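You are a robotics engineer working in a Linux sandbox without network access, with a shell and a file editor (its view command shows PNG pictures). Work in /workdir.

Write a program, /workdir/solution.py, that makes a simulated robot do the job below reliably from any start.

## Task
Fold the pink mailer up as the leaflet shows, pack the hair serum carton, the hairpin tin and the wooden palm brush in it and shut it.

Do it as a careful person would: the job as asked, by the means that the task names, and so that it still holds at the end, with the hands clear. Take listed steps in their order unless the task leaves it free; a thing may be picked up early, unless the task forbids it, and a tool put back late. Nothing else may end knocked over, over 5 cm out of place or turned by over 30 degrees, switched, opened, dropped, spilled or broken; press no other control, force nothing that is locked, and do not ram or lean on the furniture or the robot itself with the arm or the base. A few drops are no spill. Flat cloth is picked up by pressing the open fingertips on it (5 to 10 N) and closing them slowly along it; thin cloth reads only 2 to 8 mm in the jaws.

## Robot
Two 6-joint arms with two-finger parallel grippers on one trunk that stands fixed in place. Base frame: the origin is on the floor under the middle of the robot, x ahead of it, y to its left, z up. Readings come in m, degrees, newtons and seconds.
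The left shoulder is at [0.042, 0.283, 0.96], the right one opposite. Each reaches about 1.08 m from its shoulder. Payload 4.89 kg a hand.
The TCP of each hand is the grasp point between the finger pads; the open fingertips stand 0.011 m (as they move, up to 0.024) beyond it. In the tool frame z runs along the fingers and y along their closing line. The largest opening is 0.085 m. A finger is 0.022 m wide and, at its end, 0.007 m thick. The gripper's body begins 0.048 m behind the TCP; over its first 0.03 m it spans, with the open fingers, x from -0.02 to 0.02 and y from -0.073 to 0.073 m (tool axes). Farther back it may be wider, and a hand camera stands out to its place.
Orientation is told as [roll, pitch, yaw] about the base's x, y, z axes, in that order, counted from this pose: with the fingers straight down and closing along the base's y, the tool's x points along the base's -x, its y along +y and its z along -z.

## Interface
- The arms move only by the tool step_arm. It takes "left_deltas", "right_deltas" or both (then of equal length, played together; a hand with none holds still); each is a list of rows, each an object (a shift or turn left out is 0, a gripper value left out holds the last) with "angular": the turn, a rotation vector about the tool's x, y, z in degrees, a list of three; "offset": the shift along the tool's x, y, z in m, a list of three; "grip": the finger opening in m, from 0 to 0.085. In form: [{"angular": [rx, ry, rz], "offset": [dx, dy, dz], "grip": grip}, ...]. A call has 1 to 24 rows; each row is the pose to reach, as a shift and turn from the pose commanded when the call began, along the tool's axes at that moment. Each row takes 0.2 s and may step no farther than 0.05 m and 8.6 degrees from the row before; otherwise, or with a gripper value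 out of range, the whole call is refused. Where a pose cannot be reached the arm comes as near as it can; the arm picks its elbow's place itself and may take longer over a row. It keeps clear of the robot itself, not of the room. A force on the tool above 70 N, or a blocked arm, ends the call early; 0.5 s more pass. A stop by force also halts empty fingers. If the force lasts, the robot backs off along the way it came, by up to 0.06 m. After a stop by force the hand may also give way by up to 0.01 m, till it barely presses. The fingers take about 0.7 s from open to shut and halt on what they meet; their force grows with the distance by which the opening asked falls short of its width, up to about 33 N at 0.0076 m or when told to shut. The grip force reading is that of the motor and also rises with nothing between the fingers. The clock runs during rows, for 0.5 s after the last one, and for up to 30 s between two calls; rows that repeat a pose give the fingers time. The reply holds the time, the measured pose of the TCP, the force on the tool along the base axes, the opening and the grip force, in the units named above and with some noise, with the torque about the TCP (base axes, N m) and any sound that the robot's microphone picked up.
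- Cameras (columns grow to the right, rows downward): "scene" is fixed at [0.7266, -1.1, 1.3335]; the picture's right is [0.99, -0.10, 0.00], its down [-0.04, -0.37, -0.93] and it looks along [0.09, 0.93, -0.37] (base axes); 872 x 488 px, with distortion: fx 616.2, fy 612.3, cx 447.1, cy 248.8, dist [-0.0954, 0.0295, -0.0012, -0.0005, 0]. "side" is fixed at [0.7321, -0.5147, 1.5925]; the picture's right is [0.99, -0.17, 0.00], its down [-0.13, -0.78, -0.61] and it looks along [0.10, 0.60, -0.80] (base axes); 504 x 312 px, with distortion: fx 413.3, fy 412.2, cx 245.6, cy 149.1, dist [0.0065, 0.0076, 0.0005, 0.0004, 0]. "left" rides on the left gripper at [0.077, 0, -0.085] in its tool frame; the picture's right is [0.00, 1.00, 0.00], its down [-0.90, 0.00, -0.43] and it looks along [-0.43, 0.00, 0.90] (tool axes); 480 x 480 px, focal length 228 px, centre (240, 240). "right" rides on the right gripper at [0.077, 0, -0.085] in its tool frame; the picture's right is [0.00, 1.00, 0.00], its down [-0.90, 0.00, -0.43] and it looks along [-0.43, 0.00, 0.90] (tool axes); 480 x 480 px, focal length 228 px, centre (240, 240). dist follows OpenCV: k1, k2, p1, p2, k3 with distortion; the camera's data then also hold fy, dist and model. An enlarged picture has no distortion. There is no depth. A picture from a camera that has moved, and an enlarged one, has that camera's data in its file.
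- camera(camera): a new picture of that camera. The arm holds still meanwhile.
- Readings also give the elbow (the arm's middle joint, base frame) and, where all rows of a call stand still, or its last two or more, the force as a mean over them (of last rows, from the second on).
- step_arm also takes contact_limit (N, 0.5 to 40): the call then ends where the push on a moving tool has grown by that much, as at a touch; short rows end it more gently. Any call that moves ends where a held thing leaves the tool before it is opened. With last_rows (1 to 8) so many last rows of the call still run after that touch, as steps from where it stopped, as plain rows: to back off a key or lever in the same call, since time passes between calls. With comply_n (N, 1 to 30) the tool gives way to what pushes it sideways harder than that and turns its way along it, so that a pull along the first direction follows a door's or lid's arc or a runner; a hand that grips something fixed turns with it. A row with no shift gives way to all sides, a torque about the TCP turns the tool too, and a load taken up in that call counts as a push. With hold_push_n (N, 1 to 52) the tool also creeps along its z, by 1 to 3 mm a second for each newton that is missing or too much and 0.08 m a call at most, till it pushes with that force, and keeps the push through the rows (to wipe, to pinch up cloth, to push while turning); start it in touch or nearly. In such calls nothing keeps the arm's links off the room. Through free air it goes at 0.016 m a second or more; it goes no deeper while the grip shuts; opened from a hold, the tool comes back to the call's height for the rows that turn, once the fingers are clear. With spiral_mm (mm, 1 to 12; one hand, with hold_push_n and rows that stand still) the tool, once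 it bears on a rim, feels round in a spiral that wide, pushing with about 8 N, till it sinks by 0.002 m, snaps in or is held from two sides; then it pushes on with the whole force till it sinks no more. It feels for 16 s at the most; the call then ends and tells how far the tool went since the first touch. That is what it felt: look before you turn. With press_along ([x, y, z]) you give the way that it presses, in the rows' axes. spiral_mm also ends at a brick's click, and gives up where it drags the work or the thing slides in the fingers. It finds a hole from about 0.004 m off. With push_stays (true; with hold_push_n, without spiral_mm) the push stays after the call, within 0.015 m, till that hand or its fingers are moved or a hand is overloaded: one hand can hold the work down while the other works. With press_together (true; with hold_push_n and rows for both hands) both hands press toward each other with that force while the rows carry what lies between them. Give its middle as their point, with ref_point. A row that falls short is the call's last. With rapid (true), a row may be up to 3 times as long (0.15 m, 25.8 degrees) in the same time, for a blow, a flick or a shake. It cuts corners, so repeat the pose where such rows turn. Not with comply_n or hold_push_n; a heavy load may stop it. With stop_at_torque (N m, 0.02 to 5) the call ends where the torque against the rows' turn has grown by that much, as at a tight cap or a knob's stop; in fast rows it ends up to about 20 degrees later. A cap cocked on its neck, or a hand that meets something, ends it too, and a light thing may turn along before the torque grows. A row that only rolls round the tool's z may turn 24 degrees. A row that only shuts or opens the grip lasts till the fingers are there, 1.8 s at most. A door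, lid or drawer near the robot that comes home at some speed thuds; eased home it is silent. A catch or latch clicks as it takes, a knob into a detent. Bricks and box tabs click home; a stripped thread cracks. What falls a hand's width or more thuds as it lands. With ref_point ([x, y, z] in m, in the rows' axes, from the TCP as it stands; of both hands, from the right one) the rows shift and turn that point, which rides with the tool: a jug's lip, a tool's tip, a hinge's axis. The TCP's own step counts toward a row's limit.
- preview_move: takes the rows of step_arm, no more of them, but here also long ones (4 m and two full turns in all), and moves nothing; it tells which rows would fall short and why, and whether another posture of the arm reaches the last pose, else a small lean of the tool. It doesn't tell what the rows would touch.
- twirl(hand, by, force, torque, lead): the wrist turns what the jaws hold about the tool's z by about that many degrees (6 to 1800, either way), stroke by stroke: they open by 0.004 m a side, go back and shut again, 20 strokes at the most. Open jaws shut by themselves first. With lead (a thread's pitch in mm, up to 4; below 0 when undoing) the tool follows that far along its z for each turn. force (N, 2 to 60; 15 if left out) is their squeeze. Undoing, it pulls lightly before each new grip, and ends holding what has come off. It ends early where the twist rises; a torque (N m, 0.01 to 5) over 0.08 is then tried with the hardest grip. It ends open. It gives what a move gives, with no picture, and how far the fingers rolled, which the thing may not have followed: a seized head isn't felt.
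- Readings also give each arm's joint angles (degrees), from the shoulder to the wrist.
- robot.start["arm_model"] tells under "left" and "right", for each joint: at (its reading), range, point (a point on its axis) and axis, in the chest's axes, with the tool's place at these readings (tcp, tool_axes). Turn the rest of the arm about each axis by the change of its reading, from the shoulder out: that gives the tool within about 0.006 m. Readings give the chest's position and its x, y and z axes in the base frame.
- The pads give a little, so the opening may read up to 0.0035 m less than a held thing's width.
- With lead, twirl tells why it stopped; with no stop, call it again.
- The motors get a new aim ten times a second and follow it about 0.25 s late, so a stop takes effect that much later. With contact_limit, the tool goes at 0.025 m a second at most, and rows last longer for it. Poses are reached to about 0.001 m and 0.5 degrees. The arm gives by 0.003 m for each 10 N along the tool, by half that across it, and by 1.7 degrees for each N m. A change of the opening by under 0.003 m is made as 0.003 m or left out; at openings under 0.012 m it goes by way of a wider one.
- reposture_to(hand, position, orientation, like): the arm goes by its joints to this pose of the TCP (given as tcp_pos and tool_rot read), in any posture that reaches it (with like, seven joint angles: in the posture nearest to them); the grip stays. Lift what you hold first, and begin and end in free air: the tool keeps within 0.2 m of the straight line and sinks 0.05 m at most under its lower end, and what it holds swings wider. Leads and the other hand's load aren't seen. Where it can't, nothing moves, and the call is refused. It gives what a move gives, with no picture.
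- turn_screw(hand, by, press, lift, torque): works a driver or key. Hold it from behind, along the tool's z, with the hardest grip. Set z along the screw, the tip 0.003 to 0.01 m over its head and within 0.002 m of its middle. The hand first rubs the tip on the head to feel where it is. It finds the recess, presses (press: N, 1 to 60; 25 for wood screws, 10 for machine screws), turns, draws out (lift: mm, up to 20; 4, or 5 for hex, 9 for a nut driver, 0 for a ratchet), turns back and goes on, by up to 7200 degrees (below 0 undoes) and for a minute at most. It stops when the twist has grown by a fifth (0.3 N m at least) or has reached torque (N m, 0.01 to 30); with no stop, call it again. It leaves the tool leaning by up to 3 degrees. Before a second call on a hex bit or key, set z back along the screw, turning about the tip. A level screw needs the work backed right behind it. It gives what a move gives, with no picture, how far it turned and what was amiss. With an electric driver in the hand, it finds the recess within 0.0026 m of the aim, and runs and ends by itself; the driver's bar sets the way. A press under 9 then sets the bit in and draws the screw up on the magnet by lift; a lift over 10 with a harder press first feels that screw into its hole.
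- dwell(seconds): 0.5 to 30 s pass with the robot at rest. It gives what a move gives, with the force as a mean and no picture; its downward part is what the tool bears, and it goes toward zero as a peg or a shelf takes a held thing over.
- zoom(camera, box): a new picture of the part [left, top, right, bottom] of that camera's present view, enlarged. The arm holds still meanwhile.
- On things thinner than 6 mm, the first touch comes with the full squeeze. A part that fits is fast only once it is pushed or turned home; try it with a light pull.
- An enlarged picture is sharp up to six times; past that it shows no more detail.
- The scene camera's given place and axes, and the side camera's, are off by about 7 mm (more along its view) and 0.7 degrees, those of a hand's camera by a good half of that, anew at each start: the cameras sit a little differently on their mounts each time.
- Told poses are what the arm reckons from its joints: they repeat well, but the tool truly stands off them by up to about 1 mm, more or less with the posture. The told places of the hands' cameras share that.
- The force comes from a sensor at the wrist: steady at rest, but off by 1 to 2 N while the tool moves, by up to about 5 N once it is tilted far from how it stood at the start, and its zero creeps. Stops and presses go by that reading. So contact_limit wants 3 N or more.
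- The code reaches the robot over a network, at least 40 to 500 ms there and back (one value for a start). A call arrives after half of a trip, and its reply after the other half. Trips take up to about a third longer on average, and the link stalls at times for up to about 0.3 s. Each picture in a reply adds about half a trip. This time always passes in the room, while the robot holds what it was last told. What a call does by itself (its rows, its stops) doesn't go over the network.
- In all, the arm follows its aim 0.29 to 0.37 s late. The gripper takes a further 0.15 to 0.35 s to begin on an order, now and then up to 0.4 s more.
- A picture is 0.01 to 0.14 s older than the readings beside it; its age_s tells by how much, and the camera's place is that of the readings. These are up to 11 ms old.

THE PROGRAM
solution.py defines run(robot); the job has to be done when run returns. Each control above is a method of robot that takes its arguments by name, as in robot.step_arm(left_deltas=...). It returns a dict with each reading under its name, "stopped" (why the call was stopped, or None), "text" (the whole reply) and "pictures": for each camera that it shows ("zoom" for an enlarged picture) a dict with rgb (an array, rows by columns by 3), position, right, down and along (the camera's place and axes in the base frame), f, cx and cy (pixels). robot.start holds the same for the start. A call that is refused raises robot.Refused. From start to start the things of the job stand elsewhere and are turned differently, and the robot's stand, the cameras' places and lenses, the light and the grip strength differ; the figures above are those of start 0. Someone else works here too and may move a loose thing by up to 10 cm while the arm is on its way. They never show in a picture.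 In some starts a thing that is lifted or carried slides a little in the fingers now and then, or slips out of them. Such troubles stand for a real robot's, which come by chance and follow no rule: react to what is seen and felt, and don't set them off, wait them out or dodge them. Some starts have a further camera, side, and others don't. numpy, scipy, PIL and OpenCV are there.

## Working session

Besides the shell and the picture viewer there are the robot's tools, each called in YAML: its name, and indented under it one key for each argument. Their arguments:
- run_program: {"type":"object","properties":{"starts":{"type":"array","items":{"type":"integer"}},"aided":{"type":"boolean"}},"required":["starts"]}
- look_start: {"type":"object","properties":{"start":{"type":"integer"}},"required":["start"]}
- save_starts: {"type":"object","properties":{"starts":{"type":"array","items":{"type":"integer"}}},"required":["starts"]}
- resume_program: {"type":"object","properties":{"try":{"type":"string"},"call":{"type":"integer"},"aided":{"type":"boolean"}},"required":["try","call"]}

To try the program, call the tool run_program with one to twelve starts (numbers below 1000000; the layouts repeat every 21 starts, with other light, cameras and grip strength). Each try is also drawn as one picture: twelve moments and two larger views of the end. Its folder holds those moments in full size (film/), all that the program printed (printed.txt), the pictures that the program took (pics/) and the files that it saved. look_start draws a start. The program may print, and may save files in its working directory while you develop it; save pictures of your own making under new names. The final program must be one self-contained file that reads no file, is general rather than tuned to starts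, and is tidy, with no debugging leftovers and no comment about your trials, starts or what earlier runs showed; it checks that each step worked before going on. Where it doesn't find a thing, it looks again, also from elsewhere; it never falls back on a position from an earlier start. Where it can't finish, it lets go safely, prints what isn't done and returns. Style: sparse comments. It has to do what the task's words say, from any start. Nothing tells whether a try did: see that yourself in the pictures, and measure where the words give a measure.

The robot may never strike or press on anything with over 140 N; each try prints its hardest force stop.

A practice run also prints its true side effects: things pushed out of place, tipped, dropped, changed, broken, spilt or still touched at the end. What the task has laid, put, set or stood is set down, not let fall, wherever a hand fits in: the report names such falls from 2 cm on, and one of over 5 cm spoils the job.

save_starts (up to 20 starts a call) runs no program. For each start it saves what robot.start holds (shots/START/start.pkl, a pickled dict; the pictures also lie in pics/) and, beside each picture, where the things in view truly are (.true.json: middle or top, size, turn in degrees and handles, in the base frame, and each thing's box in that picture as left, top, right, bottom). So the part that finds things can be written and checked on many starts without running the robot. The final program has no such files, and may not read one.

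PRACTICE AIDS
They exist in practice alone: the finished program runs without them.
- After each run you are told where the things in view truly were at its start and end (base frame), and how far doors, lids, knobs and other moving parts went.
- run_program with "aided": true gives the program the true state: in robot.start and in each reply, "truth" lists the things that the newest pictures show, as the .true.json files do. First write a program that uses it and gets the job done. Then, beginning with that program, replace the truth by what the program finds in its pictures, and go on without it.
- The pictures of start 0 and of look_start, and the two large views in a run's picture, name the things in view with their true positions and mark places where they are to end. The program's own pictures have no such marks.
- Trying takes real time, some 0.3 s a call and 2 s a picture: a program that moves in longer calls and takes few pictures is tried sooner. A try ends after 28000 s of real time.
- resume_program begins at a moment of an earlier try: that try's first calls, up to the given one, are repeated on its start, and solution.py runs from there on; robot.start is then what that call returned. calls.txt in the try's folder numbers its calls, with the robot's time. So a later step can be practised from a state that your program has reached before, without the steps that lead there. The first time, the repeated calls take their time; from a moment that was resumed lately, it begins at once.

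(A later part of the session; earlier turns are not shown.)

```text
truly, parts that move: pink mailer left front ear turns from 90 (shut) to 0 (open) degrees: -0 at the start, -47.8 to 162.3 on the way, 89.4 at the end; pink mailer front wall turns from 90 (shut) to 0 (open) degrees: 0 at the start, 0 to 152 on the way, 89.3 at the end; pink mailer left outer wall turns from 90 (shut) to 0 (open) degrees: -0 at the start, -0.1 to 90.4 on the way, 89.6 at the end; pink mailer left wall top turns from 90 (shut) to 0 (open) degrees: -0 at the start, -0 to 94.5 on the way, 91.4 at the end; pink mailer right front ear turns from 90 (shut) to 0 (open) degrees: -0 at the start, -47.8 to 158.4 on the way, 89.4 at the end; pink mailer left inner wall turns from 90 (shut) to 0 (open) degrees: -0 at the start, -0 to 132.6 on the way, 88 at the end; pink mailer right inner wall turns from 90 (shut) to 0 (open) degrees: -0 at the start, -0 to 133.6 on the way, 89 at the end; pink mailer left back ear turns from 90 (shut) to 0 (open) degrees: 0 at the start, -54.2 to 149.4 on the way, 89.5 at the end
Setback: the right arm stopped: stopped in row 24 (right hand): the held thing left the tool; the commanded pose is now the measured one
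The mailer is folded, packed and shut.

start 256: the program ran to its end; ended at 927 s after 418 calls; force stops 0; side effects: none; picture: runs/078_start256/film.png
truly, at the start (base frame, m): pink mailer middle [0.782, 0.177, 0.741], turned -71.0 degrees; hair serum carton middle [0.843, -0.167, 0.757], turned -105.0 degrees; pink mailer inside top [0.786, 0.179, 0.743], turned -71.0 degrees; hairpin tin middle [0.76, -0.151, 0.756], turned -98.0 degrees; wooden palm brush middle [0.927, -0.184, 0.757], turned -95.0 degrees; pink mailer left front ear middle [0.664, 0.261, 0.741], turned to -0.0 degrees (shut 90.0, open 0.0); pink mailer front wall middle [0.701, 0.149, 0.741], turned to 0.0 degrees (shut 90.0, open 0.0); pink mailer left outer wall middle [0.739, 0.303, 0.741], turned to -0.0 degrees (shut 90.0, open 0.0); pink mailer left wall top middle [0.726, 0.339, 0.741], turned to -0.0 degrees (shut 90.0, open 0.0); pink mailer left inner wall middle [0.714, 0.374, 0.741], turned to -0.0 degrees (shut 90.0, open 0.0); pink mailer right front ear middle [0.74, 0.039, 0.741], turned to -0.0 degrees (shut 90.0, open 0.0); pink mailer left back ear middle [0.824, 0.316, 0.741], turned to 0.0 degrees (shut 90.0, open 0.0); goods board middle [0.843, -0.167, 0.744], turned -101.0 degrees; pink mailer back wall middle [0.863, 0.205, 0.741], turned to -0.0 degrees (shut 90.0, open 0.0); pink mailer right outer wall middle [0.825, 0.051, 0.741], turned to -0.0 degrees (shut 90.0, open 0.0); pink mailer right wall top middle [0.837, 0.016, 0.741], turned to -0.0 degrees (shut 90.0, open 0.0)
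truly, at the end (base frame, m): pink mailer middle [0.728, 0.1, 0.741], turned -90.0 degrees; hair serum carton middle [0.729, 0.1, 0.752], turned -91.0 degrees; pink mailer inside top [0.732, 0.1, 0.743], turned -90.0 degrees; hairpin tin middle [0.727, 0.102, 0.769], turned -90.0 degrees; wooden palm brush middle [0.729, 0.103, 0.786], turned -93.0 degrees; pink mailer left wall top middle [0.728, 0.195, 0.81], turned to 94.8 degrees (shut 90.0, open 0.0); pink mailer left front ear middle [0.699, 0.195, 0.775], turned to 89.5 degrees (shut 90.0, open 0.0); pink mailer left outer wall middle [0.728, 0.199, 0.776], turned to 89.7 degrees (shut 90.0, open 0.0); pink mailer left inner wall middle [0.728, 0.192, 0.776], turned to 85.4 degrees (shut 90.0, open 0.0); pink mailer left lid wing middle [0.73, 0.185, 0.784], turned to 94.8 degrees (shut 90.0, open 0.0); pink mailer left back ear middle [0.756, 0.195, 0.774], turned to 89.5 degrees (shut 90.0, open 0.0); pink mailer right wall top middle [0.728, 0.005, 0.81], turned to 90.7 degrees (shut 90.0, open 0.0); pink mailer right front ear middle [0.699, 0.005, 0.775], turned to 89.4 degrees (shut 90.0, open 0.0); pink mailer front wall middle [0.676, 0.1, 0.776], turned to 89.3 degrees (shut 90.0, open 0.0); pink mailer tuck flap middle [0.679, 0.1, 0.777], turned to 89.1 degrees (shut 90.0, open 0.0); pink mailer lid middle [0.728, 0.1, 0.809], turned to 90.6 degrees (shut 90.0, open 0.0)
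truly, parts that move: pink mailer left front ear turns from 90 (shut) to 0 (open) degrees: -0 at the start, -46.7 to 158.2 on the way, 89.5 at the end; pink mailer front wall turns from 90 (shut) to 0 (open) degrees: 0 at the start, 0 to 151.7 on the way, 89.3 at the end; pink mailer left outer wall turns from 90 (shut) to 0 (open) degrees: -0 at the start, -0.1 to 90.4 on the way, 89.7 at the end; pink mailer left wall top turns from 90 (shut) to 0 (open) degrees: -0 at the start, -0.1 to 94.9 on the way, 94.8 at the end; pink mailer left inner wall turns from 90 (shut) to 0 (open) degrees: -0 at the start, -0.1 to 131 on the way, 85.4 at the end; pink mailer right front ear turns from 90 (shut) to 0 (open) degrees: -0 at the start, -46.7 to 158.6 on the way, 89.4 at the end; pink mailer left back ear turns from 90 (shut) to 0 (open) degrees: 0 at the start, -54.4 to 152.3 on the way, 89.5 at the end; pink mailer back wall turns from 90 (shut) to 0 (open) degrees: -0 at the start, -0 to 153.9 on the way, 91 at the end
Setback: the right arm stopped: stopped in row 5 (right hand): the held thing left the tool; the commanded pose is now the measured one
The mailer is folded, packed and shut.

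start 258: the program ran to its end; ended at 903 s after 387 calls; force stops 0; side effects: none; picture: runs/078_start258/film.png
truly, at the start (base frame, m): pink mailer middle [0.77, 0.209, 0.741], turned -87.0 degrees; hair serum carton middle [0.812, -0.161, 0.757], turned -76.0 degrees; pink mailer inside top [0.774, 0.209, 0.743], turned -87.0 degrees; hairpin tin middle [0.732, -0.187, 0.756], turned -69.0 degrees; wooden palm brush middle [0.893, -0.135, 0.757], turned -66.0 degrees; pink mailer left front ear middle [0.679, 0.322, 0.741], turned to -0.0 degrees (shut 90.0, open 0.0); pink mailer left outer wall middle [0.763, 0.342, 0.741], turned to -0.0 degrees (shut 90.0, open 0.0); pink mailer left wall top middle [0.761, 0.38, 0.741], turned to -0.0 degrees (shut 90.0, open 0.0); goods board middle [0.812, -0.161, 0.744], turned -72.0 degrees; pink mailer left inner wall middle [0.759, 0.417, 0.741], turned to -0.0 degrees (shut 90.0, open 0.0); pink mailer front wall middle [0.684, 0.205, 0.741], turned to 0.0 degrees (shut 90.0, open 0.0); pink mailer left back ear middle [0.848, 0.331, 0.741], turned to 0.0 degrees (shut 90.0, open 0.0); pink mailer back wall middle [0.856, 0.214, 0.741], turned to -0.0 degrees (shut 90.0, open 0.0); pink mailer right inner wall middle [0.78, 0.002, 0.741], turned to -0.0 degrees (shut 90.0, open 0.0); pink mailer right front ear middle [0.691, 0.087, 0.741], turned to -0.0 degrees (shut 90.0, open 0.0); pink mailer left lid wing middle [0.933, 0.33, 0.741], turned to 0.0 degrees (shut 90.0, open 0.0)
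truly, at the end (base frame, m): pink mailer middle [0.731, 0.099, 0.741], turned -91.0 degrees; hair serum carton middle [0.732, 0.097, 0.752], turned -91.0 degrees; pink mailer inside top [0.735, 0.099, 0.743], turned -91.0 degrees; hairpin tin middle [0.73, 0.1, 0.769], turned -91.0 degrees; wooden palm brush middle [0.727, 0.099, 0.786], turned -91.0 degrees; pink mailer left wall top middle [0.732, 0.194, 0.81], turned to 92.1 degrees (shut 90.0, open 0.0); pink mailer left front ear middle [0.703, 0.195, 0.775], turned to 89.5 degrees (shut 90.0, open 0.0); pink mailer left outer wall middle [0.732, 0.198, 0.776], turned to 89.6 degrees (shut 90.0, open 0.0); pink mailer left inner wall middle [0.732, 0.191, 0.777], turned to 87.3 degrees (shut 90.0, open 0.0); pink mailer left lid wing middle [0.734, 0.184, 0.784], turned to 94.8 degrees (shut 90.0, open 0.0); pink mailer left back ear middle [0.76, 0.194, 0.774], turned to 89.5 degrees (shut 90.0, open 0.0); pink mailer right wall top middle [0.729, 0.004, 0.811], turned to 89.9 degrees (shut 90.0, open 0.0); pink mailer right front ear middle [0.7, 0.005, 0.775], turned to 89.4 degrees (shut 90.0, open 0.0); goods board middle [0.812, -0.161, 0.744], turned -72.0 degrees; pink mailer front wall middle [0.679, 0.1, 0.776], turned to 89.4 degrees (shut 90.0, open 0.0); pink mailer tuck flap middle [0.682, 0.1, 0.777], turned to 89.2 degrees (shut 90.0, open 0.0)
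truly, parts that move: pink mailer left front ear turns from 90 (shut) to 0 (open) degrees: -0 at the start, -45.5 to 160.6 on the way, 89.5 at the end; pink mailer left outer wall turns from 90 (shut) to 0 (open) degrees: -0 at the start, -0.1 to 90.4 on the way, 89.6 at the end; pink mailer left wall top turns from 90 (shut) to 0 (open) degrees: -0 at the start, -0.1 to 94.8 on the way, 92.1 at the end; pink mailer left inner wall turns from 90 (shut) to 0 (open) degrees: -0 at the start, -0 to 135.2 on the way, 87.3 at the end; pink mailer front wall turns from 90 (shut) to 0 (open) degrees: 0 at the start, 0 to 151.4 on the way, 89.4 at the end; pink mailer left back ear turns from 90 (shut) to 0 (open) degrees: 0 at the start, -49.8 to 150.3 on the way, 89.5 at the end; pink mailer back wall turns from 90 (shut) to 0 (open) degrees: -0 at the start, -0 to 152.6 on the way, 90.9 at the end; pink mailer right inner wall turns from 90 (shut) to 0 (open) degrees: -0 at the start, -0 to 131.9 on the way, 89.5 at the end
The mailer is folded, packed and shut.

start 259: the program ran to its end; ended at 861 s after 389 calls; force stops 0; side effects: none; picture: runs/078_start259/film.png
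truly, at the start (base frame, m): pink mailer middle [0.748, 0.161, 0.741], turned -75.0 degrees; hair serum carton middle [0.796, -0.182, 0.757], turned -102.0 degrees; pink mailer inside top [0.752, 0.162, 0.743], turned -75.0 degrees; hairpin tin middle [0.712, -0.17, 0.756], turned -95.0 degrees; wooden palm brush middle [0.88, -0.194, 0.757], turned -92.0 degrees; pink mailer left front ear middle [0.636, 0.253, 0.741], turned to -0.0 degrees (shut 90.0, open 0.0); pink mailer left outer wall middle [0.714, 0.289, 0.741], turned to -0.0 degrees (shut 90.0, open 0.0); pink mailer left wall top middle [0.704, 0.326, 0.741], turned to -0.0 degrees (shut 90.0, open 0.0); pink mailer left inner wall middle [0.695, 0.361, 0.741], turned to -0.0 degrees (shut 90.0, open 0.0); pink mailer front wall middle [0.665, 0.139, 0.741], turned to 0.0 degrees (shut 90.0, open 0.0); goods board middle [0.796, -0.182, 0.744], turned -98.0 degrees; pink mailer left back ear middle [0.8, 0.296, 0.741], turned to 0.0 degrees (shut 90.0, open 0.0); pink mailer back wall middle [0.832, 0.183, 0.741], turned to -0.0 degrees (shut 90.0, open 0.0); pink mailer right front ear middle [0.697, 0.025, 0.741], turned to -0.0 degrees (shut 90.0, open 0.0); pink mailer left lid wing middle [0.883, 0.313, 0.741], turned to 0.0 degrees (shut 90.0, open 0.0)
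truly, at the end (base frame, m): pink mailer middle [0.729, 0.099, 0.741], turned -90.0 degrees; hair serum carton middle [0.731, 0.097, 0.752], turned -90.0 degrees; pink mailer inside top [0.733, 0.099, 0.743], turned -90.0 degrees; hairpin tin middle [0.729, 0.101, 0.769], turned -91.0 degrees; wooden palm brush middle [0.727, 0.101, 0.786], turned -89.0 degrees; pink mailer left wall top middle [0.73, 0.195, 0.81], turned to 91.8 degrees (shut 90.0, open 0.0); pink mailer left front ear middle [0.701, 0.195, 0.775], turned to 89.5 degrees (shut 90.0, open 0.0); pink mailer left outer wall middle [0.73, 0.198, 0.776], turned to 89.6 degrees (shut 90.0, open 0.0); pink mailer left lid wing middle [0.731, 0.184, 0.784], turned to 94.9 degrees (shut 90.0, open 0.0); pink mailer left inner wall middle [0.73, 0.191, 0.777], turned to 87.6 degrees (shut 90.0, open 0.0); pink mailer left back ear middle [0.758, 0.194, 0.774], turned to 89.5 degrees (shut 90.0, open 0.0); goods board middle [0.796, -0.182, 0.744], turned -98.0 degrees; pink mailer right wall top middle [0.729, 0.004, 0.81], turned to 90.5 degrees (shut 90.0, open 0.0); pink mailer right front ear middle [0.699, 0.004, 0.775], turned to 89.4 degrees (shut 90.0, open 0.0); pink mailer tuck flap middle [0.68, 0.1, 0.778], turned to 89.9 degrees (shut 90.0, open 0.0); pink mailer front wall middle [0.677, 0.1, 0.776], turned to 89.3 degrees (shut 90.0, open 0.0)
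truly, parts that move: pink mailer left front ear turns from 90 (shut) to 0 (open) degrees: -0 at the start, -51.2 to 162 on the way, 89.5 at the end; pink mailer left outer wall turns from 90 (shut) to 0 (open) degrees: -0 at the start, -0.1 to 90.5 on the way, 89.6 at the end; pink mailer left wall top turns from 90 (shut) to 0 (open) degrees: -0 at the start, -0 to 94.8 on the way, 91.8 at the end; pink mailer left inner wall turns from 90 (shut) to 0 (open) degrees: -0 at the start, -0 to 135.3 on the way, 87.6 at the end; pink mailer front wall turns from 90 (shut) to 0 (open) degrees: 0 at the start, 0 to 153 on the way, 89.3 at the end; pink mailer left back ear turns from 90 (shut) to 0 (open) degrees: 0 at the start, -53.5 to 149.7 on the way, 89.5 at the end; pink mailer back wall turns from 90 (shut) to 0 (open) degrees: -0 at the start, -0 to 153.7 on the way, 91.1 at the end; pink mailer right front ear turns from 90 (shut) to 0 (open) degrees: -0 at the start, -51.2 to 158.7 on the way, 89.4 at the end
The mailer is folded, packed and shut.

start 261: the program ran to its end; ended at 990 s after 404 calls; force stops 0; side effects: none; picture: runs/078_start261/film.png
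truly, at the start (base frame, m): pink mailer middle [0.776, 0.173, 0.741], turned -99.0 degrees; hair serum carton middle [0.838, -0.153, 0.757], turned -85.0 degrees; pink mailer inside top [0.78, 0.172, 0.743], turned -99.0 degrees; hairpin tin middle [0.754, -0.167, 0.756], turned -78.0 degrees; wooden palm brush middle [0.922, -0.14, 0.757], turned -75.0 degrees; pink mailer left front ear middle [0.712, 0.302, 0.741], turned to -0.0 degrees (shut 90.0, open 0.0); pink mailer front wall middle [0.691, 0.187, 0.741], turned to 0.0 degrees (shut 90.0, open 0.0); pink mailer left outer wall middle [0.798, 0.304, 0.741], turned to -0.0 degrees (shut 90.0, open 0.0); pink mailer left wall top middle [0.804, 0.341, 0.741], turned to -0.0 degrees (shut 90.0, open 0.0); pink mailer left inner wall middle [0.81, 0.378, 0.741], turned to -0.0 degrees (shut 90.0, open 0.0); pink mailer right front ear middle [0.673, 0.07, 0.741], turned to -0.0 degrees (shut 90.0, open 0.0); pink mailer right inner wall middle [0.742, -0.032, 0.741], turned to -0.0 degrees (shut 90.0, open 0.0); goods board middle [0.838, -0.153, 0.744], turned -81.0 degrees; pink mailer right wall top middle [0.748, 0.004, 0.741], turned to -0.0 degrees (shut 90.0, open 0.0); pink mailer left back ear middle [0.878, 0.275, 0.741], turned to 0.0 degrees (shut 90.0, open 0.0); pink mailer right outer wall middle [0.754, 0.041, 0.741], turned to -0.0 degrees (shut 90.0, open 0.0)
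truly, at the end (base frame, m): pink mailer middle [0.728, 0.098, 0.741], turned -91.0 degrees; hair serum carton middle [0.729, 0.096, 0.752], turned -91.0 degrees; pink mailer inside top [0.732, 0.098, 0.743], turned -91.0 degrees; hairpin tin middle [0.726, 0.098, 0.769], turned -91.0 degrees; wooden palm brush middle [0.724, 0.1, 0.786], turned -92.0 degrees; pink mailer left wall top middle [0.729, 0.193, 0.811], turned to 90.3 degrees (shut 90.0, open 0.0); pink mailer left front ear middle [0.7, 0.193, 0.775], turned to 89.4 degrees (shut 90.0, open 0.0); pink mailer left outer wall middle [0.729, 0.196, 0.776], turned to 89.6 degrees (shut 90.0, open 0.0); pink mailer left inner wall middle [0.729, 0.189, 0.777], turned to 89.1 degrees (shut 90.0, open 0.0); pink mailer left lid wing middle [0.731, 0.184, 0.784], turned to 93.0 degrees (shut 90.0, open 0.0); pink mailer left back ear middle [0.757, 0.193, 0.774], turned to 89.5 degrees (shut 90.0, open 0.0); pink mailer right wall top middle [0.726, 0.003, 0.811], turned to 89.3 degrees (shut 90.0, open 0.0); pink mailer right front ear middle [0.697, 0.003, 0.775], turned to 89.4 degrees (shut 90.0, open 0.0); pink mailer front wall middle [0.676, 0.099, 0.776], turned to 89.3 degrees (shut 90.0, open 0.0); pink mailer tuck flap middle [0.679, 0.099, 0.776], turned to 88.8 degrees (shut 90.0, open 0.0); pink mailer right outer wall middle [0.726, -0.001, 0.776], turned to 89.6 degrees (shut 90.0, open 0.0)
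truly, parts that move: pink mailer left front ear turns from 90 (shut) to 0 (open) degrees: -0 at the start, -51.4 to 159.1 on the way, 89.4 at the end; pink mailer front wall turns from 90 (shut) to 0 (open) degrees: 0 at the start, 0 to 153.1 on the way, 89.3 at the end; pink mailer left outer wall turns from 90 (shut) to 0 (open) degrees: -0 at the start, -0.1 to 90.5 on the way, 89.6 at the end; pink mailer left wall top turns from 90 (shut) to 0 (open) degrees: -0 at the start, -0.1 to 94.8 on the way, 90.3 at the end; pink mailer left inner wall turns from 90 (shut) to 0 (open) degrees: -0 at the start, -0.1 to 133.7 on the way, 89.1 at the end; pink mailer right front ear turns from 90 (shut) to 0 (open) degrees: -0 at the start, -51.4 to 156.4 on the way, 89.4 at the end; pink mailer right inner wall turns from 90 (shut) to 0 (open) degrees: -0 at the start, -0 to 134.2 on the way, 90.1 at the end; pink mailer right wall top turns from 90 (shut) to 0 (open) degrees: -0 at the start, -0 to 94.7 on the way, 89.3 at the end
The mailer is folded, packed and shut.
```

```bash
cd /workdir && python3 - <<'E'
import cv2,glob,numpy as np
def tile(f,t,n=128): return cv2.putText(cv2.resize(cv2.imread(f),(n,n)),t,(3,14),0,0.45,(255,255,255),1)
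rows=[[tile(sorted(glob.glob(d+'/pics/*_zoom.png'))[-1],d[-3:]) for d in sorted(glob.glob('runs/078_start*'))]]
for s in (255,256):
    fs=sorted(glob.glob(f'runs/078_start{s}/pics/*_zoom.png'))[-38:-18]
    for i in (0,10): rows.append([tile(f,f'{s}:'+f.split('/')[-1][:3]) for f in fs[i:i+10]])
cv2.imwrite('/tmp/m.png',np.vstack([np.hstack(r) for r in rows]))
E
cmp solution.py runs/078_start255/solution.py && echo same-as-tried
```

```text
same-as-tried
```

View /tmp/m.png

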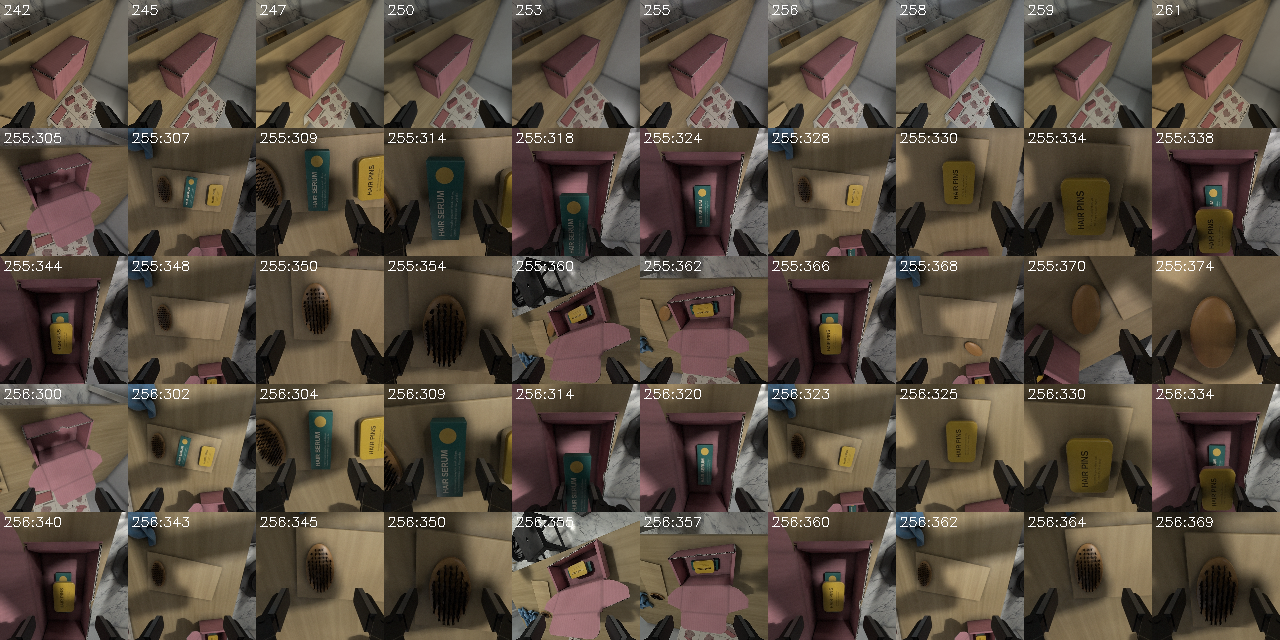

